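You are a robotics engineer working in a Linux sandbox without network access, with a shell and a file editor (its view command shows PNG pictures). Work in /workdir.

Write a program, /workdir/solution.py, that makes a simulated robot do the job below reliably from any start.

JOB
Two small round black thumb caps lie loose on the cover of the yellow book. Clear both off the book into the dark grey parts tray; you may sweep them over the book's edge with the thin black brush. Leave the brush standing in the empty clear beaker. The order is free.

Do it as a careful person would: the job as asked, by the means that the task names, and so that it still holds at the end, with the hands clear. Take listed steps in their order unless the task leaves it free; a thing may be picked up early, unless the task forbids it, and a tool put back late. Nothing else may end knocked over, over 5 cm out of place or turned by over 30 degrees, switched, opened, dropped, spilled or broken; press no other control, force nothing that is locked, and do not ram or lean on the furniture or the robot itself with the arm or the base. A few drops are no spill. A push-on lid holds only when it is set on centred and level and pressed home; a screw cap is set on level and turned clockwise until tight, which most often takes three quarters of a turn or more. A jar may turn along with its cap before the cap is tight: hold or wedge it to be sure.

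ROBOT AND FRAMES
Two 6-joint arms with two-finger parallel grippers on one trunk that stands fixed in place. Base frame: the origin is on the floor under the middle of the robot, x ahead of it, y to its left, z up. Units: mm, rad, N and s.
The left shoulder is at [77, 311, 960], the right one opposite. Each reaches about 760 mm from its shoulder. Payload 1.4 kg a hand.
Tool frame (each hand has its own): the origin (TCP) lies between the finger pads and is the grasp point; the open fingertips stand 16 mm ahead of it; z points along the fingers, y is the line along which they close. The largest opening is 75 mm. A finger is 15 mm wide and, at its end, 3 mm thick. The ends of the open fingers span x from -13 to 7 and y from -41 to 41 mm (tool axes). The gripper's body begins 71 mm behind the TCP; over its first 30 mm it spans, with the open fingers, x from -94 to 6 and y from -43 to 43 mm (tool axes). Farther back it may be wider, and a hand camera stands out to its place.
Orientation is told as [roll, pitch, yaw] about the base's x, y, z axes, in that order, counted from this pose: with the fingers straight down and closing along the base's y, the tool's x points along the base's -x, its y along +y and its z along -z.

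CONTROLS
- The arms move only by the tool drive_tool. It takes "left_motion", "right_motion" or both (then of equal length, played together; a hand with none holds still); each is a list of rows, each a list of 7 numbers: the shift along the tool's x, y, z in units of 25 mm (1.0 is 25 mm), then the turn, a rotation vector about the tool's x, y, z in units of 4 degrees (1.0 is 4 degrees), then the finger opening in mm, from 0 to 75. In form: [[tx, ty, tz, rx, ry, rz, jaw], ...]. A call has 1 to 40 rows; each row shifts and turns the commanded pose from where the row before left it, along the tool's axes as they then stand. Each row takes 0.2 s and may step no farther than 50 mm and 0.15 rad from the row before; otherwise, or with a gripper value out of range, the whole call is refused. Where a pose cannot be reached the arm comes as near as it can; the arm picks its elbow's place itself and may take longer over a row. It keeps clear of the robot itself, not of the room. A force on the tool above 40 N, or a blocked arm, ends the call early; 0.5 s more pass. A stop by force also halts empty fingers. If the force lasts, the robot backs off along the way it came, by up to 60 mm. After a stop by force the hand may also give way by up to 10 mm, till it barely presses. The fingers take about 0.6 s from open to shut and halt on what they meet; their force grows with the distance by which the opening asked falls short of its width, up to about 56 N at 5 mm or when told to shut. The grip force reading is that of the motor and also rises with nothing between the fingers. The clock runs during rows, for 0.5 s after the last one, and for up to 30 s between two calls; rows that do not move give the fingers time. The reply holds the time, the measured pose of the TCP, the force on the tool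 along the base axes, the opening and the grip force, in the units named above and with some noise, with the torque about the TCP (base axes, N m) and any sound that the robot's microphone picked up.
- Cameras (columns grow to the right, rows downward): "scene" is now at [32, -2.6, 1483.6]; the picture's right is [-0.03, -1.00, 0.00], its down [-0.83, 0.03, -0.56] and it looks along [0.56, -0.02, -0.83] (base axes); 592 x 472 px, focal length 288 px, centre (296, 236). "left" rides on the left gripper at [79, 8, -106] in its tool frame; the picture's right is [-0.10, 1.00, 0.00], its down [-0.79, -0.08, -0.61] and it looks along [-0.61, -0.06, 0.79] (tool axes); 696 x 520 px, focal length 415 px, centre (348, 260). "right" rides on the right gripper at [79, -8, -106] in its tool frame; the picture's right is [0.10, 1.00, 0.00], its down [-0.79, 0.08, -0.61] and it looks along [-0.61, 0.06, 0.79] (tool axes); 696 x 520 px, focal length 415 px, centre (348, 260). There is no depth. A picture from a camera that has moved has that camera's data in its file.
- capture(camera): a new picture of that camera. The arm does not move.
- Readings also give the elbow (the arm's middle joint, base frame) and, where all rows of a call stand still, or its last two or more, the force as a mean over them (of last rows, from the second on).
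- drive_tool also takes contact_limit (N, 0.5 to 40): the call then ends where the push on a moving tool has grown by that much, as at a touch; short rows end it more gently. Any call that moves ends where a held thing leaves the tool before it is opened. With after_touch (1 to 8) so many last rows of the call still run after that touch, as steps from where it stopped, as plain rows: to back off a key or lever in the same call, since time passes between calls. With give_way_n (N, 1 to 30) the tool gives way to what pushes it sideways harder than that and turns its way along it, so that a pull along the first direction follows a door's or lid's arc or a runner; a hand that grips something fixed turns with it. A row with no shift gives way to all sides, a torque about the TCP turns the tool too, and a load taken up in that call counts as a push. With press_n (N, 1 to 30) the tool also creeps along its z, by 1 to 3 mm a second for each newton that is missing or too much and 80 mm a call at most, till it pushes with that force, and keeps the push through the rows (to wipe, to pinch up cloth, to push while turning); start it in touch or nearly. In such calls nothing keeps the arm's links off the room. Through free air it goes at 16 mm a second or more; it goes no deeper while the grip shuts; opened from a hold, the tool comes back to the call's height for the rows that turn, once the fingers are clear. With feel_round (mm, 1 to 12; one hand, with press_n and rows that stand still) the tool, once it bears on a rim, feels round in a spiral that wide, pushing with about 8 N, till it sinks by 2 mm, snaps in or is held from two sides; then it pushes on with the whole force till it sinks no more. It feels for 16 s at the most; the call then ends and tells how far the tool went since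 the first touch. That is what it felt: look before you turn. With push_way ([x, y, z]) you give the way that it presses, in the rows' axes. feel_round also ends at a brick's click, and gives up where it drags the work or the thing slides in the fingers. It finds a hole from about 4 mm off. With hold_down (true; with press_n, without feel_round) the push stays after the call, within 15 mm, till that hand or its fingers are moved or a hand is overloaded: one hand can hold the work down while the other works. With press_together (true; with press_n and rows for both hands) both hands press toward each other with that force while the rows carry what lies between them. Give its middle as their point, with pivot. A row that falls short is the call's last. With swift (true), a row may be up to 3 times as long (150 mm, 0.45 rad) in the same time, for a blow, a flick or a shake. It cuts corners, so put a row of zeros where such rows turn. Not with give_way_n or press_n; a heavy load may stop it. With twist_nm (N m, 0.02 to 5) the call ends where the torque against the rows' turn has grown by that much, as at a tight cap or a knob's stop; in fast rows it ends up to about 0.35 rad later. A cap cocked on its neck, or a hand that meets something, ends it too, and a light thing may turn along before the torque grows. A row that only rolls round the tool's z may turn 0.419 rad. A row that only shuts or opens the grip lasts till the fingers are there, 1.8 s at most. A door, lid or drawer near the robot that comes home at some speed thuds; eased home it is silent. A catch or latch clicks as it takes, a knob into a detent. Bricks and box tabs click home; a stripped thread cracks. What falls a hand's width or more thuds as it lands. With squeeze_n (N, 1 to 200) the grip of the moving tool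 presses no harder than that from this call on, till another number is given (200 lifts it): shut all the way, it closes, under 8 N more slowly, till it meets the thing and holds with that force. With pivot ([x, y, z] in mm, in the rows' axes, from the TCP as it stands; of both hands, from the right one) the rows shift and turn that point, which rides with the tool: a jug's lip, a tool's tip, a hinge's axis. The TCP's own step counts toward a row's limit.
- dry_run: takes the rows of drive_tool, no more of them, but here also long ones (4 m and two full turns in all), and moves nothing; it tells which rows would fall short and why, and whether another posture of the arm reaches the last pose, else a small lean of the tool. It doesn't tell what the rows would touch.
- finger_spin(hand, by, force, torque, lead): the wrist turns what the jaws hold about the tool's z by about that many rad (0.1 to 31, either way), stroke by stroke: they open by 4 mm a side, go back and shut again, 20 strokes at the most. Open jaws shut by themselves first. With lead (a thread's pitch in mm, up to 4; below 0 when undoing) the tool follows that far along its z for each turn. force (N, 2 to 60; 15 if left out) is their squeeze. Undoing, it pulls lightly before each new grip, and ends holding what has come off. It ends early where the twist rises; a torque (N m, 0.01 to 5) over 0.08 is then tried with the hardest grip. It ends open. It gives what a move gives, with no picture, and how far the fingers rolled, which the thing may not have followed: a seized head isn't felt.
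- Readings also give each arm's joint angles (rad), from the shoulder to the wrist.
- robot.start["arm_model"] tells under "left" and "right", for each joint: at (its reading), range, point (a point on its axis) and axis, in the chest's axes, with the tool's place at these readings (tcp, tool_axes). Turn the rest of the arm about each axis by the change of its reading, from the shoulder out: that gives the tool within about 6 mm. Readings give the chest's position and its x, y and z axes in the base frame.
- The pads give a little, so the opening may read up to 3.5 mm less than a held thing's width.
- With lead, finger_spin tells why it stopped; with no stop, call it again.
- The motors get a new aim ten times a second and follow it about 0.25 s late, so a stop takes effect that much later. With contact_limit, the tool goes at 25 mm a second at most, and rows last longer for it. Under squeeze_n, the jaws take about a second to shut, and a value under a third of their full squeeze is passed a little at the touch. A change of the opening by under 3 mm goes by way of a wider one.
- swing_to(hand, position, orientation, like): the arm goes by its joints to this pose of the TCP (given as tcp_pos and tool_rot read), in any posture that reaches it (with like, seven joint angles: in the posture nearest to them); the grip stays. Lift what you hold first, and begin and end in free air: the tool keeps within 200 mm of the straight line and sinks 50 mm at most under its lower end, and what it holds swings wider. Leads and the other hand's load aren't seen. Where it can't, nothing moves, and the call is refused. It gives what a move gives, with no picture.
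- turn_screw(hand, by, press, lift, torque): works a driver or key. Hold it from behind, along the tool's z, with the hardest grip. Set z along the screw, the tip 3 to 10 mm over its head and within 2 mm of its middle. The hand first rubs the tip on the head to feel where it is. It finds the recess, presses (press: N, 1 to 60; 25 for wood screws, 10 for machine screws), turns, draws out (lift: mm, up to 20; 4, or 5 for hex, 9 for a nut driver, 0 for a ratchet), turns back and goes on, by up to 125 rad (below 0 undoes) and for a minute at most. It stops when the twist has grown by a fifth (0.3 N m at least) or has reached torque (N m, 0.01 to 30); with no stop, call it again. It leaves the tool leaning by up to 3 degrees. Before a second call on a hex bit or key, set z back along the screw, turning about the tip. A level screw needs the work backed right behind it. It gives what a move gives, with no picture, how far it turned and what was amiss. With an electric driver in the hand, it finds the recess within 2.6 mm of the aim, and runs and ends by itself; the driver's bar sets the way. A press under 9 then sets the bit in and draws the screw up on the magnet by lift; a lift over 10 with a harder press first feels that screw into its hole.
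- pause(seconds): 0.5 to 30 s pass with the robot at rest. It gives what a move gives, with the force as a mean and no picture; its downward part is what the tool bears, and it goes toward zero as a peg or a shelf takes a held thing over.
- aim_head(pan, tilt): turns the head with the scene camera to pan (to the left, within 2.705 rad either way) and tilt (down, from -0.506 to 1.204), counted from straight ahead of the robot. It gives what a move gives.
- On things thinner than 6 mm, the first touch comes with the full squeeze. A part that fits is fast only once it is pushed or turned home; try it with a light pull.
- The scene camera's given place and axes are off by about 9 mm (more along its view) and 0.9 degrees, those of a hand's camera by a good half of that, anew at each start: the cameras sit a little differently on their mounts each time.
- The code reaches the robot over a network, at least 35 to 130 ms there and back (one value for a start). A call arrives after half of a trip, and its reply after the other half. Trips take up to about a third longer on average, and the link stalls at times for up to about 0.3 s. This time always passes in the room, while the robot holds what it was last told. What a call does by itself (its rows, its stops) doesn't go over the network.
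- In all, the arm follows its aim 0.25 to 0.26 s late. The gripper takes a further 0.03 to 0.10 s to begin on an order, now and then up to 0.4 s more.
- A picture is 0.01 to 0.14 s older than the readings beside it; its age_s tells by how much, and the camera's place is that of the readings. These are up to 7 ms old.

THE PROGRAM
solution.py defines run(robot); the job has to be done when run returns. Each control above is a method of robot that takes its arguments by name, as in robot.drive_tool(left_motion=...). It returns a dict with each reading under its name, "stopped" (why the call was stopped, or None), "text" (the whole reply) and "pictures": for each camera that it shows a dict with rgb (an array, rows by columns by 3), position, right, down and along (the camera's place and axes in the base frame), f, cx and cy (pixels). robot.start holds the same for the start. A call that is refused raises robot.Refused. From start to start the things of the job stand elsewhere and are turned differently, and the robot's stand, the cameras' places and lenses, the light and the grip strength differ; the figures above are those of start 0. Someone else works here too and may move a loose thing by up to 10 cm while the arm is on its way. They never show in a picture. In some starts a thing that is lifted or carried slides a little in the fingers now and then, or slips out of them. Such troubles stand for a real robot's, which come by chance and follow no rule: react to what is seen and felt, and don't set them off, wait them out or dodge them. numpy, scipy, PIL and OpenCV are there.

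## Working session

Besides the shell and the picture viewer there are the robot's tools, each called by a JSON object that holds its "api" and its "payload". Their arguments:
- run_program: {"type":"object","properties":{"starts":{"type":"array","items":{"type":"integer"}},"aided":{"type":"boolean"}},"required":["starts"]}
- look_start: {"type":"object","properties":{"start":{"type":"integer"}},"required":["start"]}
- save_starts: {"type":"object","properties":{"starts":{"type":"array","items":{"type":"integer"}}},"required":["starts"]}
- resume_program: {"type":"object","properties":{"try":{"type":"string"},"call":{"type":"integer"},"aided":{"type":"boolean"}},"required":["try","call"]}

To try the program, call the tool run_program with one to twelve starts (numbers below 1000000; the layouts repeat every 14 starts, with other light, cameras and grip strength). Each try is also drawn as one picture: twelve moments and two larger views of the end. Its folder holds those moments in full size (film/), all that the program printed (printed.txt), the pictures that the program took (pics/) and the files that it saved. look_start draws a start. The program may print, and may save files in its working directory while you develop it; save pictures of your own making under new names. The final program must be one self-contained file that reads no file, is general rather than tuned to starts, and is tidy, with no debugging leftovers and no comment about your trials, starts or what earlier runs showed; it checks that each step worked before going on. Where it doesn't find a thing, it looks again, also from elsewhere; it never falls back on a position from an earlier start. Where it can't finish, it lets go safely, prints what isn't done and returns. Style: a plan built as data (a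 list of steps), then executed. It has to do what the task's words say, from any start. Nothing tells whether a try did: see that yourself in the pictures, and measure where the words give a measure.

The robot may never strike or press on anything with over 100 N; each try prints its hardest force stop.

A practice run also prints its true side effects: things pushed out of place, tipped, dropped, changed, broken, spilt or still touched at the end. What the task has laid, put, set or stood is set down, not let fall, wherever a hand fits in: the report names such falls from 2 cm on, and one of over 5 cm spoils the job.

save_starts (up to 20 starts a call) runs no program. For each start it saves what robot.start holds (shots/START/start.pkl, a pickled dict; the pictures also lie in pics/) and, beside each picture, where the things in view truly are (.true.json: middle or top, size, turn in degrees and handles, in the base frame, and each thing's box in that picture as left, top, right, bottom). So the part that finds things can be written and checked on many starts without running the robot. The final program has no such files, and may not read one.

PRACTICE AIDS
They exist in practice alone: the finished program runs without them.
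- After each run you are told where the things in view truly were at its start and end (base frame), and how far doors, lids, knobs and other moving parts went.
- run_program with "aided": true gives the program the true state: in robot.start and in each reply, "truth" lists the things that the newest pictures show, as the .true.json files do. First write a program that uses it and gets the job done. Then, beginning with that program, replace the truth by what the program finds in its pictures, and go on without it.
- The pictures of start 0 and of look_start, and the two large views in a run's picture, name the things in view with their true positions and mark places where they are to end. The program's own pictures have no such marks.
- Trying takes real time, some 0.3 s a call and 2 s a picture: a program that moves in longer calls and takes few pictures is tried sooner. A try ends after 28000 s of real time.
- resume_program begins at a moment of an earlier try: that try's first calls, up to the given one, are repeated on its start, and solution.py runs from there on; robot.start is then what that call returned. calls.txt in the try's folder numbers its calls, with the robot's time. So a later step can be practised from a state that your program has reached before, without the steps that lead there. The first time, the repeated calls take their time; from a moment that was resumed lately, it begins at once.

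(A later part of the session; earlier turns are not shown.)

{"api": "run_program", "payload": {"starts": [20,21,22,23,25,27,29,31], "aided": true}}

```text
start 20: the program ran to its end; ended at 40 s after 22 calls; force stops 0; side effects: none; picture: runs/010_start20/film.png
truly, at the start (base frame, mm): thumb cap middle [573.0, 162.0, 794.0], turned 26.0 degrees; grey parts tray top [630.0, 77.0, 764.0], turned 0.0 degrees; thumb cap middle [610.0, 208.0, 794.0], turned 90.0 degrees; antistatic brush middle [506.0, -134.0, 758.0], turned -105.0 degrees; parts tray middle [630.0, 77.0, 771.0], turned 0.0 degrees; lab beaker middle [674.0, -254.0, 797.0], turned -77.0 degrees; paperback middle [584.0, 174.0, 774.0], turned 170.0 degrees; notebook middle [600.0, 150.0, 756.0], turned 0.0 degrees
truly, at the end (base frame, mm): thumb cap middle [573.0, 162.0, 794.0], turned 26.0 degrees; grey parts tray top [630.0, 77.0, 764.0], turned 0.0 degrees; thumb cap middle [610.0, 208.0, 794.0], turned 90.0 degrees; antistatic brush middle [506.0, -134.0, 758.0], turned -105.0 degrees; beaker top [674.0, -256.0, 754.0], turned -77.0 degrees; parts tray middle [630.0, 77.0, 771.0], turned 0.0 degrees; lab beaker middle [674.0, -254.0, 797.0], turned -77.0 degrees; notebook middle [600.0, 150.0, 756.0], turned 0.0 degrees; pair of tweezers middle [782.0, -99.0, 755.0], turned -134.0 degrees; tweezer leg middle [778.0, -111.0, 755.0], turned to -0.0 degrees (shut 0.0, open 4.0); paperback middle [584.0, 174.0, 774.0], turned 170.0 degrees; worn battery pack middle [768.0, 56.0, 753.0], turned -34.0 degrees; thumb stick middle [776.0, 80.0, 782.0], turned to -0.0 degrees (shut 0.0, open 20.0); swivel cap middle [829.0, -51.0, 758.0], turned to -0.0 degrees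 (shut 0.0, open 360.0); ribbon cable middle [804.0, 57.0, 777.0], turned to 0.1 degrees (shut 0.0, open 50.0); inner frame middle [843.0, -93.0, 757.0], turned -123.0 degrees
truly, parts that move: thumb stick turns from 0 (shut) to 20 (open) degrees: -0 at the start, -0 to -0 on the way, -0 at the end; ribbon cable turns from 0 (shut) to 50 (open) degrees: 0.1 at the start, 0.1 to 0.1 on the way, 0.1 at the end; thumb stick turns from 0 (shut) to 20 (open) degrees: -0 at the start, -0 to -0 on the way, -0 at the end; ribbon loop turns from 0 (shut) to 50 (open) degrees: -0 at the start, -0 to -0 on the way, -0 at the end; flex contact pad turns from 0 (shut) to 50 (open) degrees: 1.5 at the start, 1.5 to 1.5 on the way, 1.5 at the end; thumb stick turns from 0 (shut) to 20 (open) degrees: -0 at the start, -0 to -0 on the way, -0 at the end; tweezer leg turns from 0 (shut) to 4 (open) degrees: -0 at the start, -0 to -0 on the way, -0 at the end; swivel cap turns from 0 (shut) to 360 (open) degrees: -0 at the start, -0 to -0 on the way, -0 at the end

start 21: the program ran to its end; ended at 37 s after 22 calls; force stops 0; side effects: none; picture: runs/010_start21/film.png
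truly, at the start (base frame, mm): thumb cap middle [465.0, 177.0, 794.0], turned 18.0 degrees; grey parts tray top [580.0, 76.0, 764.0], turned 0.0 degrees; thumb cap middle [536.0, 144.0, 794.0], turned -75.0 degrees; antistatic brush middle [496.0, -135.0, 758.0], turned 40.0 degrees; beaker top [634.0, -50.0, 754.0], turned 74.0 degrees; lab beaker middle [633.0, -52.0, 797.0], turned 74.0 degrees; parts tray middle [580.0, 76.0, 771.0], turned 0.0 degrees; paperback middle [534.0, 174.0, 774.0], turned 172.0 degrees; notebook middle [550.0, 150.0, 756.0], turned 0.0 degrees
truly, at the end (base frame, mm): thumb cap middle [529.0, 197.0, 794.0], turned 14.0 degrees; grey parts tray top [580.0, 76.0, 764.0], turned 0.0 degrees; thumb cap middle [536.0, 144.0, 794.0], turned -75.0 degrees; antistatic brush middle [496.0, -135.0, 758.0], turned 40.0 degrees; beaker top [634.0, -50.0, 754.0], turned 74.0 degrees; lab beaker middle [633.0, -52.0, 797.0], turned 74.0 degrees; parts tray middle [580.0, 76.0, 771.0], turned 0.0 degrees; pair of tweezers middle [732.0, -99.0, 755.0], turned -134.0 degrees; tweezer leg middle [728.0, -112.0, 755.0], turned to -0.0 degrees (shut 0.0, open 4.0); notebook middle [550.0, 150.0, 756.0], turned 0.0 degrees; swivel cap middle [779.0, -51.0, 758.0], turned to -0.0 degrees (shut 0.0, open 360.0); worn battery pack middle [718.0, 55.0, 753.0], turned -34.0 degrees; inner frame middle [793.0, -93.0, 757.0], turned -123.0 degrees; paperback middle [534.0, 174.0, 774.0], turned 171.0 degrees; thumb stick middle [726.0, 80.0, 782.0], turned to -0.0 degrees (shut 0.0, open 20.0); ribbon cable middle [754.0, 57.0, 777.0], turned to 0.1 degrees (shut 0.0, open 50.0)
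truly, parts that move: thumb stick turns from 0 (shut) to 20 (open) degrees: -0 at the start, -0 to -0 on the way, -0 at the end; thumb stick turns from 0 (shut) to 20 (open) degrees: -0 at the start, -0 to -0 on the way, -0 at the end; flex contact pad turns from 0 (shut) to 50 (open) degrees: 1.5 at the start, 1.5 to 1.5 on the way, 1.5 at the end; flex tail turns from 0 (shut) to 50 (open) degrees: -0 at the start, -0 to -0 on the way, -0 at the end; ribbon cable turns from 0 (shut) to 50 (open) degrees: 0.1 at the start, 0.1 to 0.1 on the way, 0.1 at the end; ribbon loop turns from 0 (shut) to 50 (open) degrees: -0 at the start, -0 to -0 on the way, -0 at the end; tweezer leg turns from 0 (shut) to 4 (open) degrees: -0 at the start, -0 to -0 on the way, -0 at the end; swivel cap turns from 0 (shut) to 360 (open) degrees: -0 at the start, -0 to -0 on the way, -0 at the end

start 22: the program ran to its end; ended at 41 s after 22 calls; force stops 0; side effects: none; picture: runs/010_start22/film.png
truly, at the start (base frame, mm): thumb cap middle [465.0, 191.0, 794.0], turned -164.0 degrees; grey parts tray top [580.0, 76.0, 764.0], turned 0.0 degrees; thumb cap middle [590.0, 167.0, 794.0], turned -60.0 degrees; antistatic brush middle [492.0, -197.0, 758.0], turned 83.0 degrees; beaker top [577.0, -128.0, 754.0], turned 142.0 degrees; lab beaker middle [578.0, -129.0, 797.0], turned 142.0 degrees; parts tray middle [580.0, 76.0, 771.0], turned 0.0 degrees
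truly, at the end (base frame, mm): thumb cap middle [465.0, 191.0, 794.0], turned -164.0 degrees; grey parts tray top [580.0, 76.0, 764.0], turned 0.0 degrees; thumb cap middle [590.0, 167.0, 794.0], turned -60.0 degrees; antistatic brush middle [492.0, -197.0, 758.0], turned 83.0 degrees; beaker top [577.0, -128.0, 754.0], turned 142.0 degrees; lab beaker middle [578.0, -129.0, 797.0], turned 142.0 degrees; pair of tweezers middle [732.0, -99.0, 755.0], turned -134.0 degrees; tweezer leg middle [728.0, -112.0, 755.0], turned to -0.0 degrees (shut 0.0, open 4.0); red circuit board middle [715.0, -470.0, 753.0], turned -90.0 degrees; parts tray middle [580.0, 76.0, 771.0], turned 0.0 degrees; inner frame middle [793.0, -93.0, 757.0], turned -123.0 degrees; swivel cap middle [779.0, -51.0, 758.0], turned to -0.0 degrees (shut 0.0, open 360.0); worn battery pack middle [718.0, 55.0, 753.0], turned -34.0 degrees; red screwdriver middle [831.0, -22.0, 757.0], turned -151.0 degrees; ribbon cable middle [754.0, 57.0, 777.0], turned to 0.1 degrees (shut 0.0, open 50.0); thumb stick middle [726.0, 80.0, 782.0], turned to -0.0 degrees (shut 0.0, open 20.0)
truly, parts that move: thumb stick turns from 0 (shut) to 20 (open) degrees: -0 at the start, -0 to -0 on the way, -0 at the end; ribbon cable turns from 0 (shut) to 50 (open) degrees: 0.1 at the start, 0.1 to 0.1 on the way, 0.1 at the end; thumb stick turns from 0 (shut) to 20 (open) degrees: -0 at the start, -0 to -0 on the way, -0 at the end; ribbon loop turns from 0 (shut) to 50 (open) degrees: -0 at the start, -0 to -0 on the way, -0 at the end; flex contact pad turns from 0 (shut) to 50 (open) degrees: 1.5 at the start, 1.5 to 1.5 on the way, 1.5 at the end; tweezer leg turns from 0 (shut) to 4 (open) degrees: -0 at the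 start, -0 to -0 on the way, -0 at the end; swivel cap turns from 0 (shut) to 360 (open) degrees: -0 at the start, -0 to -0 on the way, -0 at the end; thumb stick turns from 0 (shut) to 20 (open) degrees: -0 at the start, -0 to -0 on the way, -0 at the end

start 23: the program ran to its end; ended at 39 s after 22 calls; force stops 0; side effects: none; picture: runs/010_start23/film.png
truly, at the start (base frame, mm): thumb cap middle [588.0, 85.0, 794.0], turned -17.0 degrees; grey parts tray top [630.0, 26.0, 764.0], turned 0.0 degrees; thumb cap middle [521.0, 74.0, 794.0], turned -60.0 degrees; antistatic brush middle [523.0, -100.0, 758.0], turned 167.0 degrees; beaker top [633.0, -249.0, 754.0], turned -95.0 degrees; lab beaker middle [633.0, -247.0, 797.0], turned -95.0 degrees
truly, at the end (base frame, mm): thumb cap middle [588.0, 85.0, 794.0], turned -17.0 degrees; grey parts tray top [630.0, 26.0, 764.0], turned 0.0 degrees; thumb cap middle [521.0, 74.0, 794.0], turned -60.0 degrees; antistatic brush middle [523.0, -100.0, 758.0], turned 167.0 degrees; beaker top [633.0, -249.0, 754.0], turned -95.0 degrees; parts tray middle [630.0, 26.0, 771.0], turned 0.0 degrees; notebook middle [600.0, 100.0, 756.0], turned 0.0 degrees; lab beaker middle [633.0, -247.0, 797.0], turned -95.0 degrees; paperback middle [584.0, 124.0, 774.0], turned 174.0 degrees; worn battery pack middle [768.0, 5.0, 753.0], turned -34.0 degrees; pair of tweezers middle [782.0, -149.0, 755.0], turned -134.0 degrees; tweezer leg middle [778.0, -162.0, 755.0], turned to -0.0 degrees (shut 0.0, open 4.0); thumb stick middle [776.0, 30.0, 782.0], turned to -0.0 degrees (shut 0.0, open 20.0); ribbon cable middle [804.0, 7.0, 777.0], turned to 0.1 degrees (shut 0.0, open 50.0); ribbon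 loop middle [821.0, -3.0, 781.0], turned to -0.0 degrees (shut 0.0, open 50.0); swivel cap middle [829.0, -101.0, 758.0], turned to -0.0 degrees (shut 0.0, open 360.0)
truly, parts that move: thumb stick turns from 0 (shut) to 20 (open) degrees: -0 at the start, -0 to -0 on the way, -0 at the end; ribbon cable turns from 0 (shut) to 50 (open) degrees: 0.1 at the start, 0.1 to 0.1 on the way, 0.1 at the end; ribbon loop turns from 0 (shut) to 50 (open) degrees: -0 at the start, -0 to -0 on the way, -0 at the end; thumb stick turns from 0 (shut) to 20 (open) degrees: -0 at the start, -0 to -0 on the way, -0 at the end; flex contact pad turns from 0 (shut) to 50 (open) degrees: 1.5 at the start, 1.5 to 1.5 on the way, 1.5 at the end; flex tail turns from 0 (shut) to 50 (open) degrees: -0 at the start, -0 to -0 on the way, -0 at the end; tweezer leg turns from 0 (shut) to 4 (open) degrees: -0 at the start, -0 to -0 on the way, -0 at the end; swivel cap turns from 0 (shut) to 360 (open) degrees: -0 at the start, -0 to -0 on the way, -0 at the end

start 25: the program ran to its end; ended at 42 s after 22 calls; force stops 0; side effects: none; picture: runs/010_start25/film.png
truly, at the start (base frame, mm): thumb cap middle [522.0, 62.0, 794.0], turned 68.0 degrees; grey parts tray top [630.0, -24.0, 764.0], turned 0.0 degrees; thumb cap middle [601.0, 98.0, 794.0], turned -125.0 degrees; antistatic brush middle [530.0, -262.0, 758.0], turned -83.0 degrees; beaker top [682.0, -248.0, 754.0], turned -179.0 degrees; lab beaker middle [684.0, -248.0, 797.0], turned -179.0 degrees; parts tray middle [630.0, -24.0, 771.0], turned 0.0 degrees; paperback middle [584.0, 74.0, 774.0], turned 170.0 degrees; notebook middle [600.0, 50.0, 756.0], turned 0.0 degrees
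truly, at the end (base frame, mm): thumb cap middle [522.0, 62.0, 794.0], turned 68.0 degrees; grey parts tray top [630.0, -24.0, 764.0], turned 0.0 degrees; thumb cap middle [601.0, 98.0, 794.0], turned -125.0 degrees; antistatic brush middle [530.0, -262.0, 758.0], turned -83.0 degrees; beaker top [682.0, -248.0, 754.0], turned -179.0 degrees; lab beaker middle [684.0, -248.0, 797.0], turned -179.0 degrees; parts tray middle [630.0, -24.0, 771.0], turned 0.0 degrees; pair of tweezers middle [782.0, -199.0, 755.0], turned -134.0 degrees; tweezer leg middle [778.0, -212.0, 755.0], turned to -0.0 degrees (shut 0.0, open 4.0); notebook middle [600.0, 50.0, 756.0], turned 0.0 degrees; paperback middle [584.0, 74.0, 774.0], turned 170.0 degrees; worn battery pack middle [768.0, -45.0, 753.0], turned -34.0 degrees; thumb stick middle [776.0, -20.0, 782.0], turned to -0.0 degrees (shut 0.0, open 20.0); swivel cap middle [829.0, -151.0, 758.0], turned to -0.0 degrees (shut 0.0, open 360.0); inner frame middle [843.0, -193.0, 757.0], turned -123.0 degrees; ribbon loop middle [821.0, -53.0, 781.0], turned to -0.0 degrees (shut 0.0, open 50.0)
truly, parts that move: thumb stick turns from 0 (shut) to 20 (open) degrees: -0 at the start, -0 to -0 on the way, -0 at the end; ribbon cable turns from 0 (shut) to 50 (open) degrees: 0.1 at the start, 0.1 to 0.1 on the way, 0.1 at the end; ribbon loop turns from 0 (shut) to 50 (open) degrees: -0 at the start, -0 to -0 on the way, -0 at the end; thumb stick turns from 0 (shut) to 20 (open) degrees: -0 at the start, -0 to -0 on the way, -0 at the end; flex contact pad turns from 0 (shut) to 50 (open) degrees: 1.5 at the start, 1.5 to 1.5 on the way, 1.5 at the end; tweezer leg turns from 0 (shut) to 4 (open) degrees: -0 at the start, -0 to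 -0 on the way, -0 at the end; swivel cap turns from 0 (shut) to 360 (open) degrees: -0 at the start, -0 to -0 on the way, -0 at the end; thumb stick turns from 0 (shut) to 20 (open) degrees: -0 at the start, -0 to -0 on the way, -0 at the end

start 27: the program ran to its end; ended at 40 s after 22 calls; force stops 0; side effects: none; picture: runs/010_start27/film.png
truly, at the start (base frame, mm): thumb cap middle [593.0, 113.0, 794.0], turned -168.0 degrees; grey parts tray top [630.0, 26.0, 764.0], turned 0.0 degrees; thumb cap middle [640.0, 130.0, 794.0], turned -29.0 degrees; antistatic brush middle [578.0, -74.0, 758.0], turned -167.0 degrees; beaker top [613.0, -279.0, 754.0], turned -130.0 degrees; paperback middle [584.0, 124.0, 774.0], turned 171.0 degrees; notebook middle [600.0, 100.0, 756.0], turned 0.0 degrees; lab beaker middle [614.0, -278.0, 797.0], turned -130.0 degrees; parts tray middle [630.0, 26.0, 771.0], turned 0.0 degrees
truly, at the end (base frame, mm): thumb cap middle [593.0, 113.0, 794.0], turned -168.0 degrees; grey parts tray top [630.0, 26.0, 764.0], turned 0.0 degrees; thumb cap middle [640.0, 130.0, 794.0], turned -29.0 degrees; antistatic brush middle [578.0, -74.0, 758.0], turned -167.0 degrees; beaker top [613.0, -279.0, 754.0], turned -130.0 degrees; parts tray middle [630.0, 26.0, 771.0], turned 0.0 degrees; lab beaker middle [614.0, -278.0, 797.0], turned -130.0 degrees; notebook middle [600.0, 100.0, 756.0], turned 0.0 degrees; paperback middle [584.0, 124.0, 774.0], turned 171.0 degrees; pair of tweezers middle [782.0, -149.0, 755.0], turned -134.0 degrees; tweezer leg middle [778.0, -162.0, 755.0], turned to -0.0 degrees (shut 0.0, open 4.0); worn battery pack middle [768.0, 5.0, 753.0], turned -34.0 degrees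; thumb stick middle [776.0, 30.0, 782.0], turned to -0.0 degrees (shut 0.0, open 20.0); ribbon cable middle [804.0, 7.0, 777.0], turned to 0.1 degrees (shut 0.0, open 50.0); ribbon loop middle [821.0, -3.0, 781.0], turned to -0.0 degrees (shut 0.0, open 50.0); opened gamepad middle [816.0, 33.0, 766.0], turned -90.0 degrees
truly, parts that move: thumb stick turns from 0 (shut) to 20 (open) degrees: -0 at the start, -0 to -0 on the way, -0 at the end; ribbon loop turns from 0 (shut) to 50 (open) degrees: -0 at the start, -0 to -0 on the way, -0 at the end; tweezer leg turns from 0 (shut) to 4 (open) degrees: -0 at the start, -0 to -0 on the way, -0 at the end; thumb stick turns from 0 (shut) to 20 (open) degrees: -0 at the start, -0 to -0 on the way, -0 at the end; thumb stick turns from 0 (shut) to 20 (open) degrees: -0 at the start, -0 to -0 on the way, -0 at the end; ribbon cable turns from 0 (shut) to 50 (open) degrees: 0.1 at the start, 0.1 to 0.1 on the way, 0.1 at the end; flex contact pad turns from 0 (shut) to 50 (open) degrees: 1.5 at the start, 1.5 to 1.5 on the way, 1.5 at the end; flex tail turns from 0 (shut) to 50 (open) degrees: -0 at the start, -0 to -0 on the way, -0 at the end

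start 29: the program crashed; ended at 22 s after 15 calls; force stops 0; side effects: none; picture: runs/010_start29/film.png
truly, at the start (base frame, mm): thumb cap middle [636.0, 226.0, 794.0], turned 77.0 degrees; grey parts tray top [630.0, 76.0, 764.0], turned 0.0 degrees; thumb cap middle [585.0, 133.0, 794.0], turned 49.0 degrees; antistatic brush middle [532.0, -89.0, 758.0], turned -157.0 degrees; beaker top [638.0, -258.0, 754.0], turned -98.0 degrees; paperback middle [584.0, 174.0, 774.0], turned 170.0 degrees; notebook middle [600.0, 150.0, 756.0], turned 0.0 degrees; parts tray middle [630.0, 76.0, 771.0], turned 0.0 degrees; lab beaker middle [638.0, -256.0, 797.0], turned -98.0 degrees
truly, at the end (base frame, mm): thumb cap middle [636.0, 226.0, 794.0], turned 77.0 degrees; grey parts tray top [630.0, 76.0, 764.0], turned 0.0 degrees; thumb cap middle [585.0, 133.0, 794.0], turned 49.0 degrees; antistatic brush middle [532.0, -89.0, 758.0], turned -157.0 degrees; beaker top [638.0, -258.0, 754.0], turned -98.0 degrees
truly, parts that move: thumb stick turns from 0 (shut) to 20 (open) degrees: -0 at the start, -0 to -0 on the way, -0 at the end; tweezer leg turns from 0 (shut) to 4 (open) degrees: -0 at the start, -0 to -0 on the way, -0 at the end; thumb stick turns from 0 (shut) to 20 (open) degrees: -0 at the start, -0 to -0 on the way, -0 at the end; ribbon cable turns from 0 (shut) to 50 (open) degrees: 0.1 at the start, 0.1 to 0.1 on the way, 0.1 at the end; thumb stick turns from 0 (shut) to 20 (open) degrees: -0 at the start, -0 to -0 on the way, -0 at the end; ribbon loop turns from 0 (shut) to 50 (open) degrees: -0 at the start, -0 to -0 on the way, -0 at the end; flex contact pad turns from 0 (shut) to 50 (open) degrees: 1.5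 at the start, 1.5 to 1.5 on the way, 1.5 at the end
Traceback (most recent call last):
  File "solution.py", line 476, in run
    try: go(robot,log)
         ~~^^^^^^^^^^^
  File "solution.py", line 496, in go
    o=A['left']; o.travel(viewpoint(L,'left',L.beaker.p+60*Z,480,45*DEG,-75*DEG),L); shot('watch','left'); o.travel(park['left'],L)
                                             ^^^^^^^^^^
AttributeError: 'NoneType' object has no attribute 'p'

start 31: the program ran to its end; ended at 39 s after 22 calls; force stops 0; side effects: none; picture: runs/010_start31/film.png
truly, at the start (base frame, mm): thumb cap middle [601.0, 156.0, 794.0], turned 17.0 degrees; grey parts tray top [630.0, 27.0, 764.0], turned 0.0 degrees; thumb cap middle [646.0, 124.0, 794.0], turned -85.0 degrees; antistatic brush middle [517.0, -214.0, 758.0], turned 140.0 degrees; beaker top [667.0, -104.0, 754.0], turned -87.0 degrees; lab beaker middle [667.0, -102.0, 797.0], turned -87.0 degrees; parts tray middle [630.0, 27.0, 771.0], turned 0.0 degrees; paperback middle [584.0, 124.0, 774.0], turned 169.0 degrees; notebook middle [600.0, 100.0, 756.0], turned 0.0 degrees
truly, at the end (base frame, mm): thumb cap middle [565.0, 106.0, 794.0], turned 17.0 degrees; grey parts tray top [630.0, 27.0, 764.0], turned 0.0 degrees; thumb cap middle [646.0, 124.0, 794.0], turned -85.0 degrees; antistatic brush middle [517.0, -214.0, 758.0], turned 140.0 degrees; beaker top [667.0, -104.0, 754.0], turned -87.0 degrees; lab beaker middle [667.0, -102.0, 797.0], turned -87.0 degrees; pair of tweezers middle [782.0, -149.0, 755.0], turned -134.0 degrees; tweezer leg middle [778.0, -161.0, 755.0], turned to -0.0 degrees (shut 0.0, open 4.0); parts tray middle [630.0, 27.0, 771.0], turned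 0.0 degrees; inner frame middle [843.0, -143.0, 757.0], turned -123.0 degrees; swivel cap middle [829.0, -101.0, 758.0], turned to -0.0 degrees (shut 0.0, open 360.0); worn battery pack middle [768.0, 6.0, 753.0], turned -34.0 degrees; notebook middle [600.0, 100.0, 756.0], turned 0.0 degrees; red circuit board middle [765.0, -520.0, 753.0], turned -90.0 degrees; thumb stick middle [776.0, 30.0, 782.0], turned to -0.0 degrees (shut 0.0, open 20.0); red screwdriver middle [881.0, -72.0, 757.0], turned -151.0 degrees
truly, parts that move: thumb stick turns from 0 (shut) to 20 (open) degrees: -0 at the start, -0 to -0 on the way, -0 at the end; thumb stick turns from 0 (shut) to 20 (open) degrees: -0 at the start, -0 to -0 on the way, -0 at the end; tweezer leg turns from 0 (shut) to 4 (open) degrees: -0 at the start, -0 to -0 on the way, -0 at the end; ribbon cable turns from 0 (shut) to 50 (open) degrees: 0.1 at the start, 0.1 to 0.1 on the way, 0.1 at the end; ribbon loop turns from 0 (shut) to 50 (open) degrees: -0 at the start, -0 to -0 on the way, -0 at the end; flex contact pad turns from 0 (shut) to 50 (open) degrees: 1.5 at the start, 1.5 to 1.5 on the way, 1.5 at the end; flex tail turns from 0 (shut) to 50 (open) degrees: -0 at the start, -0 to -0 on the way, -0 at the end; thumb stick turns from 0 (shut) to 20 (open) degrees: -0 at the start, -0 to -0 on the way, -0 at the end
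```

```bash
cd /workdir && ls && ls src dev runs && cat src/10_head.py src/20_kin.py
```

```text
dev
mk
pics
py
runs
shots
solution.py
src
start0
dev:
__pycache__
aided_main.py
collect.py
core.py
data.py
kin0.py
layouts.py
lib0.py
mont.py
over.py
plancheck.py
probe1.py
t_f.py
t_f2.py
t_fing.py
t_fing2.py
t_fing3.py
t_head.py
t_rim.py
t_see.py
t_see2.py
t_see3.py
truepose.py
viz.py

runs:
002_start0
003_start0
004_start0
004_start10
004_start12
004_start7
005_start7
006_start10
007_start10
007_start3
007_start5
008_start0
008_start2
008_start4
009_start0
010_start20
010_start21
010_start22
010_start23
010_start25
010_start27
010_start29
010_start31

src:
10_head.py
20_kin.py
30_plan.py
40_arm.py
50_see.py
60_find.py
"""Put both thumb caps into the parts tray and stand the brush in the beaker.

The head camera finds the things roughly. Before each grip and each release the
hand's own camera measures the target again, so that the arm's errors cancel.
Lengths are in mm and angles in rad, in the base frame unless noted.
"""
from dataclasses import dataclass, field, replace
from itertools import product

import cv2
import numpy as np
from scipy.ndimage import correlate1d, map_coordinates, maximum_filter1d
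from scipy.spatial import ConvexHull
from scipy.spatial.transform import Rotation

X, Y, Z = np.eye(3)
DEG = np.pi / 180

# The things: sizes as length, width and height.
TABLE_Z = 750.0
NOTEBOOK = (210.0, 155.0, 13.0)
BOOK = (178.0, 112.0, 22.0)
TRAY = (110.0, 80.0, 16.0)
TRAY_WALL, TRAY_FLOOR = 2.0, 1.5
CAP_RADIUS, CAP_HEIGHT = 12.5, 18.0
BRUSH = (138.0, 14.0, 17.0)
BEAKER_RADIUS, BEAKER_HEIGHT, BEAKER_FLOOR = 35.5, 95.0, 4.0
STACK_Z = TABLE_Z + NOTEBOOK[2]


class Setback(Exception):
    """A step did not work out; the job is looked at again and retried."""


# ---------------------------------------------------------------- geometry

def turn(axis, angle):
    """Rotation matrices about a unit axis; axis and angle may be arrays."""
    return Rotation.from_rotvec(np.asarray(angle, float)[..., None] * axis).as_matrix()


def tool_axes(heading, tilt):
    """Tool axes with a level closing line, the fingers tilted towards the heading."""
    return turn(Z, heading) @ turn(Y, np.pi - np.asarray(tilt))


def unit(vector):
    return vector / np.linalg.norm(vector, axis=-1, keepdims=True)


def bearing(vector):
    return np.arctan2(vector[..., 1], vector[..., 0])


def grid(*ranges):
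    """All combinations of the given values, one array for each range."""
    return [a.ravel() for a in np.meshgrid(*ranges, indexing="ij")]


@dataclass
class Pose:
    """One rigid frame or an array of them. A thing's origin is the middle of its foot."""
    p: np.ndarray
    R: np.ndarray = field(default_factory=lambda: np.eye(3))

    def __matmul__(self, other):
        return Pose(self.p + (self.R @ other.p[..., None])[..., 0], self.R @ other.R)

    def __add__(self, shift):
        return Pose(self.p + shift, self.R)

    def __getitem__(self, index):
        return Pose(self.p[index], self.R[index])

    def inverse(self):
        back = np.swapaxes(self.R, -1, -2)
        return Pose(-(back @ self.p[..., None])[..., 0], back)

    def outward(self, points):
        """Points of this frame in the base frame."""
        return points @ np.swapaxes(self.R, -1, -2) + self.p[..., None, :]

    def inward(self, points):
        """Points of the base frame in this frame."""
        return (points - self.p) @ self.R

    def levelled(self):
        return Pose(self.p, turn(Z, bearing(self.R[:, 0])))


# ---------------------------------------------------------------- kinematics

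SIDE = {"left": 1, "right": -1}
UPPER_ARM, FOREARM, FOREARM_BEND = 264.0, np.hypot(245, 60), np.arctan2(60, 245)
SHOULDER_OFFSET, WRIST_LINK = 20.0, 74.0
WRIST_TO_TCP = np.array([44.0, 0.0, 166.3])
JOINT_LOW = np.array([-2.58, -1.53, FOREARM_BEND + 0.15, -1.53, 0.2, -2.05])
JOINT_HIGH = np.array([3.01, 2.05, 3.05, 1.53, np.pi - 0.2, 2.05])


def shoulder(hand):
    return np.array([60.0, 300.0 * SIDE[hand], 960.0])


def tool_pose(hand, joints):
    """Forward kinematics for one or many sets of six joint angles."""
    swing, lift, elbow, pitch, yaw, roll = np.moveaxis(joints, -1, 0)
    side = SIDE[hand]
    plane = turn(Z, -side * swing)
    fore = lift + elbow - np.pi / 2
    link = plane @ turn(Y, fore + pitch)
    axes = link @ turn(Z, side * (yaw - np.pi / 2)) @ turn(X, -side * roll) @ turn(Y, np.pi / 2)
    wrist = (shoulder(hand) + SHOULDER_OFFSET * plane @ X + UPPER_ARM * plane @ turn(Y, lift) @ Z
             + FOREARM * plane @ turn(Y, fore - FOREARM_BEND) @ X + WRIST_LINK * link @ X)
    return Pose(wrist + axes @ WRIST_TO_TCP, axes)


def joints_for(hand, pose):
    """Inverse kinematics: the joint angles and their least distance from a limit."""
    side = SIDE[hand]
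    wrist = pose.p - pose.R @ WRIST_TO_TCP - shoulder(hand)
    azimuth = bearing(wrist)
    local = turn(Z, -azimuth) @ pose.R
    yaw = np.arcsin(np.clip(local[..., 1, 2], -1, 1))
    slope = np.arctan2(-local[..., 2, 2], local[..., 0, 2])
    roll = np.arctan2(local[..., 1, 0], local[..., 1, 1])
    out = np.hypot(wrist[..., 0], wrist[..., 1]) - SHOULDER_OFFSET - WRIST_LINK * np.cos(slope)
    up = wrist[..., 2] + WRIST_LINK * np.sin(slope)
    bend = np.arccos(np.clip((out ** 2 + up ** 2 - UPPER_ARM ** 2 - FOREARM ** 2)
                             / (2 * UPPER_ARM * FOREARM), -1, 1))
    lift = np.arctan2(out, up) - np.arctan2(FOREARM * np.sin(bend),
                                            UPPER_ARM + FOREARM * np.cos(bend))
    elbow = bend + FOREARM_BEND
    joints = np.stack([-side * azimuth, lift, elbow, slope - lift - elbow + np.pi / 2,
                       np.pi / 2 + side * yaw, -side * roll], axis=-1)
    return joints, np.minimum(joints - JOINT_LOW, JOINT_HIGH - joints).min(axis=-1)


def strain(hand, *poses):
    """A cost that grows near the joints' limits and is infinite beyond them."""
    margin = np.min([joints_for(hand, pose)[1] for pose in poses], axis=0)
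    return np.where(margin > 0.02, (np.maximum(0.35 - margin, 0) / 0.15) ** 2, np.inf)
```

```bash
cd /workdir && cat src/30_plan.py src/40_arm.py
```

```text
# ---------------------------------------------------------------- free space

# A finger in tool axes: x, z and the thickness there.
FINGER = np.array([(6, 16, 3), (-5, 16, 3), (7, 8, 5), (-13, 8, 5), (7, 0, 6), (-20, 0, 6),
                   (7, -10, 10), (-30, -10, 10), (7, -20, 14), (-39, -20, 14), (7, -32, 21),
                   (-52, -32, 21), (7, -45, 29), (-30, -45, 29), (-72, -42, 29), (-94, -49, 29),
                   (7, -66, 29), (-94, -66, 29)], float)
HAND_BODY = np.vstack([
    np.column_stack(grid([-94, -60, -27, 7], [-47, -16, 16, 47], [-60, -85])),
    np.column_stack(grid([-74, -44, -14], [-28, 28], [-120, -160, -200])),
    np.column_stack(grid([5, 25, 45, 65], [0], [-111, -121])),
    np.column_stack(grid([-11, 11], [-19, 0, 19], [-11, 11])) @ turn(Y, 38 * DEG) + [85, 0, -114],
])


def finger_points(opening):
    x, z, thickness = FINGER.T
    return np.vstack([np.column_stack([x, side * (opening / 2 + depth * thickness), z])
                      for side, depth in product((-1, 1), (0, 1))])


def hand_shape(opening):
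    """The convex parts of a hand that its own camera sees."""
    fingers = np.split(finger_points(opening), 2)
    return [HAND_BODY[:32]] + [f[side * (f[:, 2] + 10) >= 0] for f in fingers for side in (-1, 1)]


def outside_rectangle(pose, size, points):
    """Level distance of points from a thing's outline, negative within it."""
    excess = np.abs(pose.inward(points)[..., :2]) - np.array(size[:2]) / 2
    return np.linalg.norm(np.maximum(excess, 0), axis=-1) + np.minimum(excess.max(axis=-1), 0)


def outside_circle(pose, radius, points):
    return np.linalg.norm((points - pose.p)[..., :2], axis=-1) - radius


@dataclass
class Layout:
    """Where the things were last seen; None for what was not."""
    notebook: Pose = None
    book: Pose = None
    tray: Pose = None
    beaker: Pose = None
    brush: Pose = None
    caps: list = field(default_factory=list)

    def support(self, point):
        """The height of what a thing at this place would rest on."""
        for pose, size, top in ((self.book, BOOK, BOOK[2]), (self.tray, TRAY, TRAY_FLOOR),
                                (self.notebook, NOTEBOOK, NOTEBOOK[2])):
            if pose is not None and outside_rectangle(pose, size, point) < 0:
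                return pose.p[2] + top
        return TABLE_Z

    def clearance(self, points):
        """The least distance of each set of points from the table and the things."""
        solids = [(outside_circle(cap, CAP_RADIUS, points), cap.p[2] + CAP_HEIGHT)
                  for cap in self.caps]
        for pose, size in ((self.notebook, NOTEBOOK), (self.book, BOOK), (self.brush, BRUSH)):
            if pose is not None:
                solids.append((outside_rectangle(pose, size, points), pose.p[2] + size[2]))
        if self.tray is not None:
            edge = outside_rectangle(self.tray, TRAY, points)
            solids.append((np.maximum(edge, -edge - TRAY_WALL), self.tray.p[2] + TRAY[2]))
        if self.beaker is not None:
            solids.append((outside_circle(self.beaker, BEAKER_RADIUS + 3, points),
                           self.beaker.p[2] + BEAKER_HEIGHT))
        least = points[..., 2] - TABLE_Z
        for aside, top in solids:
            above = points[..., 2] - top
            least = np.minimum(least, np.hypot(np.maximum(aside, 0), np.maximum(above, 0))
                               + np.minimum(np.maximum(aside, above), 0))
        return least.min(axis=-1)

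    def crowding(self, tool, opening, floor=-np.inf):
        """A cost for a hand near the things; its fingers may come down to the floor height."""
        fingers = tool.outward(finger_points(opening))
        fingers[..., 2] = np.maximum(fingers[..., 2], floor + 10)
        return (tightness(self.clearance(fingers), 1, 10)
                + tightness(self.clearance(tool.outward(HAND_BODY)), 5, 25))


def tightness(gap, least, ample):
    return np.where(gap >= least, 4 * (np.maximum(ample - gap, 0) / (ample - least)) ** 2, np.inf)


def cheapest(cost, dearer_cost, count=600):
    """Add a dearer cost to the most promising candidates; give the best one's index and cost."""
    short = np.argsort(cost)[:count]
    total = cost[short] + dearer_cost(short)
    return short[np.argmin(total)], total.min()


# ---------------------------------------------------------------- grips and places

CAP_OPENING, CAP_RELEASE = 44.0, 30.0
CAP_TIP_HEIGHT = 7.0          # fingertips over the cap's foot: they take its top disc
BRUSH_OPENING = 36.0
BRUSH_HOLD = 50.0             # from the brush's middle to the fingers
STANDOFF = 50.0


@dataclass
class Grip:
    """A way to take a thing: the hand, its pose and what speaks against it."""
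    hand: str
    tool: Pose
    cost: float


def fingertips_at(point, axes):
    """Tool poses whose fingertips stand on a point, their pads above it."""
    ends = axes @ np.array([[6.0, -5.0], [0.0, 0.0], [16.0, 16.0]])
    pad = axes @ np.array([0.0, 0.0, 11.0])
    pad[..., 2] = ends[..., 2, :].min(axis=-1)
    return Pose(point - pad, axes)


def cap_place(layout, hand, held, taken_tilt):
    """The best tool pose to set a cap down in the tray; held is its foot in tool axes."""
    tray = layout.tray
    along, across = grid(np.arange(-32, 33, 8.0), np.arange(-16, 17, 8.0))
    spots = tray.outward(np.column_stack([along, across, np.full_like(along, TRAY_FLOOR)]))
    room = -outside_rectangle(tray, TRAY, spots) - TRAY_WALL
    for cap in layout.caps:
        room = np.minimum(room, outside_circle(cap, CAP_RADIUS, spots))
    spot_cost = tightness(room - CAP_RADIUS, 3, 16)
    if not any(outside_rectangle(tray, TRAY, cap.p) < 0 for cap in layout.caps):
        far = unit((tray.p - shoulder(hand)) * [1, 1, 0])
        spot_cost = spot_cost + np.maximum(16 - (spots - tray.p) @ far, 0) / 12
    spot, swing, lean = grid(np.arange(len(spots)), np.arange(-60, 61, 10) * DEG,
                             np.arange(-12, 13, 4) * DEG)
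    axes = tool_axes(bearing(tray.p - shoulder(hand)) + swing, taken_tilt + lean)
    foot = spots[spot] + np.outer(CAP_RADIUS * np.abs(np.sin(lean)), Z)
    tool = Pose(foot - axes @ held, axes)
    cost = (spot_cost[spot] + strain(hand, tool, tool + STANDOFF * Z)
            + swing ** 2 + (lean / (8 * DEG)) ** 2)
    best, total = cheapest(cost, lambda i: layout.crowding(tool[i], CAP_RELEASE, tray.p[2]))
    return tool[best], total


def cap_grip(layout, cap):
    """The best grip on a cap that also lets the same hand set it down in the tray."""
    grips = []
    swing = np.arange(-70, 71, 10) * DEG
    for hand, tilt in product(SIDE, np.arange(12, 57, 4) * DEG):
        axes = tool_axes(bearing(cap.p - shoulder(hand)) + swing, np.full_like(swing, tilt))
        tool = fingertips_at(cap.p + CAP_TIP_HEIGHT * Z, axes)
        cost = (strain(hand, tool, tool + STANDOFF * Z) + swing ** 2 + tilt ** 2
                + layout.crowding(tool, CAP_OPENING, cap.p[2]))
        if np.isfinite(cost.min()):
            best = tool[np.argmin(cost)]
            place_cost = cap_place(layout, hand, best.inward(cap.p), tilt)[1]
            grips.append(Grip(hand, best, cost.min() + place_cost))
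    return min(grips, key=lambda grip: grip.cost, default=None)


def brush_place(layout, hand, tip, way):
    """Tool poses over and in the beaker for a brush whose low end and way are in tool axes."""
    lean, towards, spin = grid(np.array([4, 10, 16, 22]) * DEG, np.arange(0, 360, 30) * DEG,
                               np.arange(0, 360, 10) * DEG)
    slant = turn(turn(Z, towards) @ X, lean)
    axes = slant @ turn(Z, spin) @ turn(Y, np.pi - np.arctan2(way[0], way[2]))
    down = axes @ way
    depth = BEAKER_HEIGHT - BEAKER_FLOOR
    inside = Pose(layout.beaker.p + BEAKER_FLOOR * Z + depth / 2 * (down / -down[:, 2:] + Z)
                  - axes @ tip, axes)
    over = Pose(layout.beaker.p + (BEAKER_HEIGHT + 25) * Z - axes @ tip, axes)
    cost = strain(hand, inside, over) + (lean / (14 * DEG)) ** 2
    best, total = cheapest(cost, lambda i: layout.crowding(inside[i], BRUSH_OPENING), 150)
    return over[best], inside[best], total


def brush_grips(layout, brush):
    """Grips near either end of the lying brush from which it can be stood in the beaker."""
    grips = []
    for hand, end, facing, tilt in product(SIDE, (-1, 1), (-1, 1), np.arange(-15, 46, 5) * DEG):
        way = -end * brush.R[:, 0]
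        tool = fingertips_at(brush.p - BRUSH_HOLD * way, tool_axes(bearing(facing * way), tilt))
        cost = strain(hand, tool, tool + STANDOFF * Z)
        if np.isfinite(cost):
            cost = cost + layout.crowding(tool, BRUSH_OPENING, TABLE_Z)
        if np.isfinite(cost):
            tip = tool.inward(brush.p + BRUSH[0] / 2 * way + 3 * Z)
            g=Grip(hand, tool, cost + brush_place(layout, hand, tip, way @ tool.R)[2]); g.info=(end,facing,round(tilt/DEG),round(float(cost),1))
            grips.append(g)
    return sorted(grips, key=lambda grip: grip.cost)


# ---------------------------------------------------------------- moving an arm

STICTION = np.array([3, 14, 5, 5, 4, 5]) * 1e-3   # how far each joint trails its command
FAST, GENTLE, SLOW = 1.0, 0.5, 0.15               # shares of the longest row
ROW_SHIFT, ROW_TURN = 30.0, 0.09


def line(start, end, count=12):
    """Poses on the straight way from one pose to another."""
    share = np.linspace(0, 1, count)
    twist = Rotation.from_matrix(start.R.T @ end.R).as_rotvec()
    return Pose(start.p + np.outer(share, end.p - start.p), start.R @ turn(twist, share))


def effort(start, end):
    """How many rows at full speed a step takes."""
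    step = start.inverse() @ end
    return np.maximum(np.linalg.norm(step.p, axis=-1) / ROW_SHIFT,
                      Rotation.from_matrix(step.R).magnitude() / ROW_TURN)


class Arm:
    """Drives one arm along joint paths, making up for the friction in its joints."""

    def __init__(self, robot, hand):
        self.robot, self.hand, self.reading = robot, hand, robot.start
        self.opening = 75.0
        self.load = np.empty((0, 3))      # points of the held thing in tool axes
        self.restart()

    def restart(self):
        self.command, self.lead, self.trim = self.pose, np.zeros(6), np.zeros(6)

    @property
    def pose(self):
        angles = self.reading[f"{self.hand}_tool_rot"]
        return Pose(np.array(self.reading[f"{self.hand}_tcp_pos"]),
                    Rotation.from_euler("xyz", angles).as_matrix() @ turn(Y, np.pi))

    @property
    def joints(self):
        return np.delete(self.reading[f"{self.hand}_joint angles"], 2)

    @property
    def width(self):
        return self.reading[f"{self.hand}_width"]

    def drive(self, poses, **options):
        rows = []
        for pose in poses:
            way = line(self.command, pose, int(effort(self.command, pose) / 1.6) + 2)
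            steps = way[:-1].inverse() @ way[1:]
            rows += np.column_stack([steps.p / 25, Rotation.from_matrix(steps.R).as_rotvec() / (4 * DEG),
                                     np.full(len(steps.p), self.opening)]).tolist()
            self.command = pose
        for first in range(0, len(rows), 40):
            options[f"{self.hand}_motion"] = rows[first:first + 40]
            self.reading = self.robot.drive_tool(**options)
            if self.reading["stopped"] or "out of reach" in self.reading["text"]:
                self.restart()
                raise Setback(self.reading["stopped"] or f"the {self.hand} arm fell short")

    def set_fingers(self, opening, **options):
        self.opening = opening
        self.drive([self.command] * 2, **options)

    def follow(self, path, speed):
        """Run through joint angles, easing in and out and leading each joint by its stiction."""
        leads = [self.lead]
        for change in np.diff(path, axis=0):
            leads.append(np.clip(leads[-1] + 3 * change, -STICTION, STICTION))
        self.lead = leads[-1]
        aims = path + leads + self.trim
        aims[0] = joints_for(self.hand, self.command)[0]
        poses = tool_pose(self.hand, aims)
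        way = np.r_[0, np.cumsum(effort(poses[:-1], poses[1:]))]
        share = np.linspace(0, 1, int(way[-1] / speed) + 2)[1:]
        stops = way[-1] * np.r_[share ** 2 * (3 - 2 * share), 1]
        rows = tool_pose(self.hand, np.column_stack([np.interp(stops, way, a) for a in aims.T]))
        self.drive([rows[i] for i in range(len(stops))])

    def slide(self, goal, speed=GENTLE):
        """Move the tool in a straight line."""
        path, margin = joints_for(self.hand, line(self.pose, goal))
        if margin[1:].min() < -0.1:
            raise Setback(f"the {self.hand} arm cannot reach")
        self.follow(path, speed)

    def settle(self, goal, tolerance=1.5):
        """Move straight to a pose in free air, and correct until the readings agree with it."""
        self.slide(goal, SLOW)
        for _ in range(4):
            if np.linalg.norm(self.pose.p - goal.p) < tolerance:
                break
            miss = joints_for(self.hand, goal)[0] - joints_for(self.hand, self.pose)[0]
            self.trim = np.clip(self.trim + 0.6 * miss, -0.04, 0.04)
            self.slide(goal, SLOW)

    def travel(self, goal, layout, speed=FAST, ample=45):
        """Go by the joints to a pose, rising and arching as far as the things require."""
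        points = np.vstack([finger_points(max(self.width, self.opening)), HAND_BODY, self.load])
        start, arch = self.pose, np.outer(np.sin(np.linspace(0, np.pi, 40)), [0, -1, 0, 0, 0, 0])
        for first, last, middle in sorted(product((0, 15, 35, 70, 120, 200), repeat=3), key=sum):
            up, up_margin = joints_for(self.hand, line(start, start + first * Z))
            down, down_margin = joints_for(self.hand, line(goal + last * Z, goal))
            if min(up_margin.min(), down_margin.min()) < min(-0.05, up_margin[0]):
                continue
            path = np.vstack([up, np.linspace(up[-1], down[0], 40) + arch * middle / 400, down])
            swept = tool_pose(self.hand, path).outward(points)
            gaps = layout.clearance(swept)
            needed = np.min([gaps[end] - 2 + 0.2 * np.abs(swept - swept[end]).max(axis=(1, 2))
                             for end in (0, -1)], axis=0)
            if np.all(gaps >= np.minimum(needed, ample)):
                return self.follow(path, speed)
        raise Setback(f"the {self.hand} arm finds no free way")


def viewpoint(layout, hand, target, distance, tilt, heading=None):
    """A tool pose whose camera has the target just beyond the fingertips."""
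    radial = bearing(target - shoulder(hand))
    swing, lean = grid(np.arange(-90, 91, 10) * DEG, np.arange(-20, 51, 5) * DEG)
    axes = tool_axes((radial if heading is None else heading) + swing, tilt + lean)
    tool = Pose(target - axes @ (np.array([79, 0, -106]) + distance * turn(Y, -22 * DEG) @ Z), axes)
    cost = strain(hand, tool) + swing ** 2 + 4 * lean ** 2
    hand_points = np.vstack([finger_points(75), HAND_BODY])
    best, total = cheapest(
        cost, lambda i: tightness(layout.clearance(tool[i].outward(hand_points)), 20, 50))
    if not np.isfinite(total):
        raise Setback(f"the {hand} hand finds no place to look from")
    return tool[best]
```

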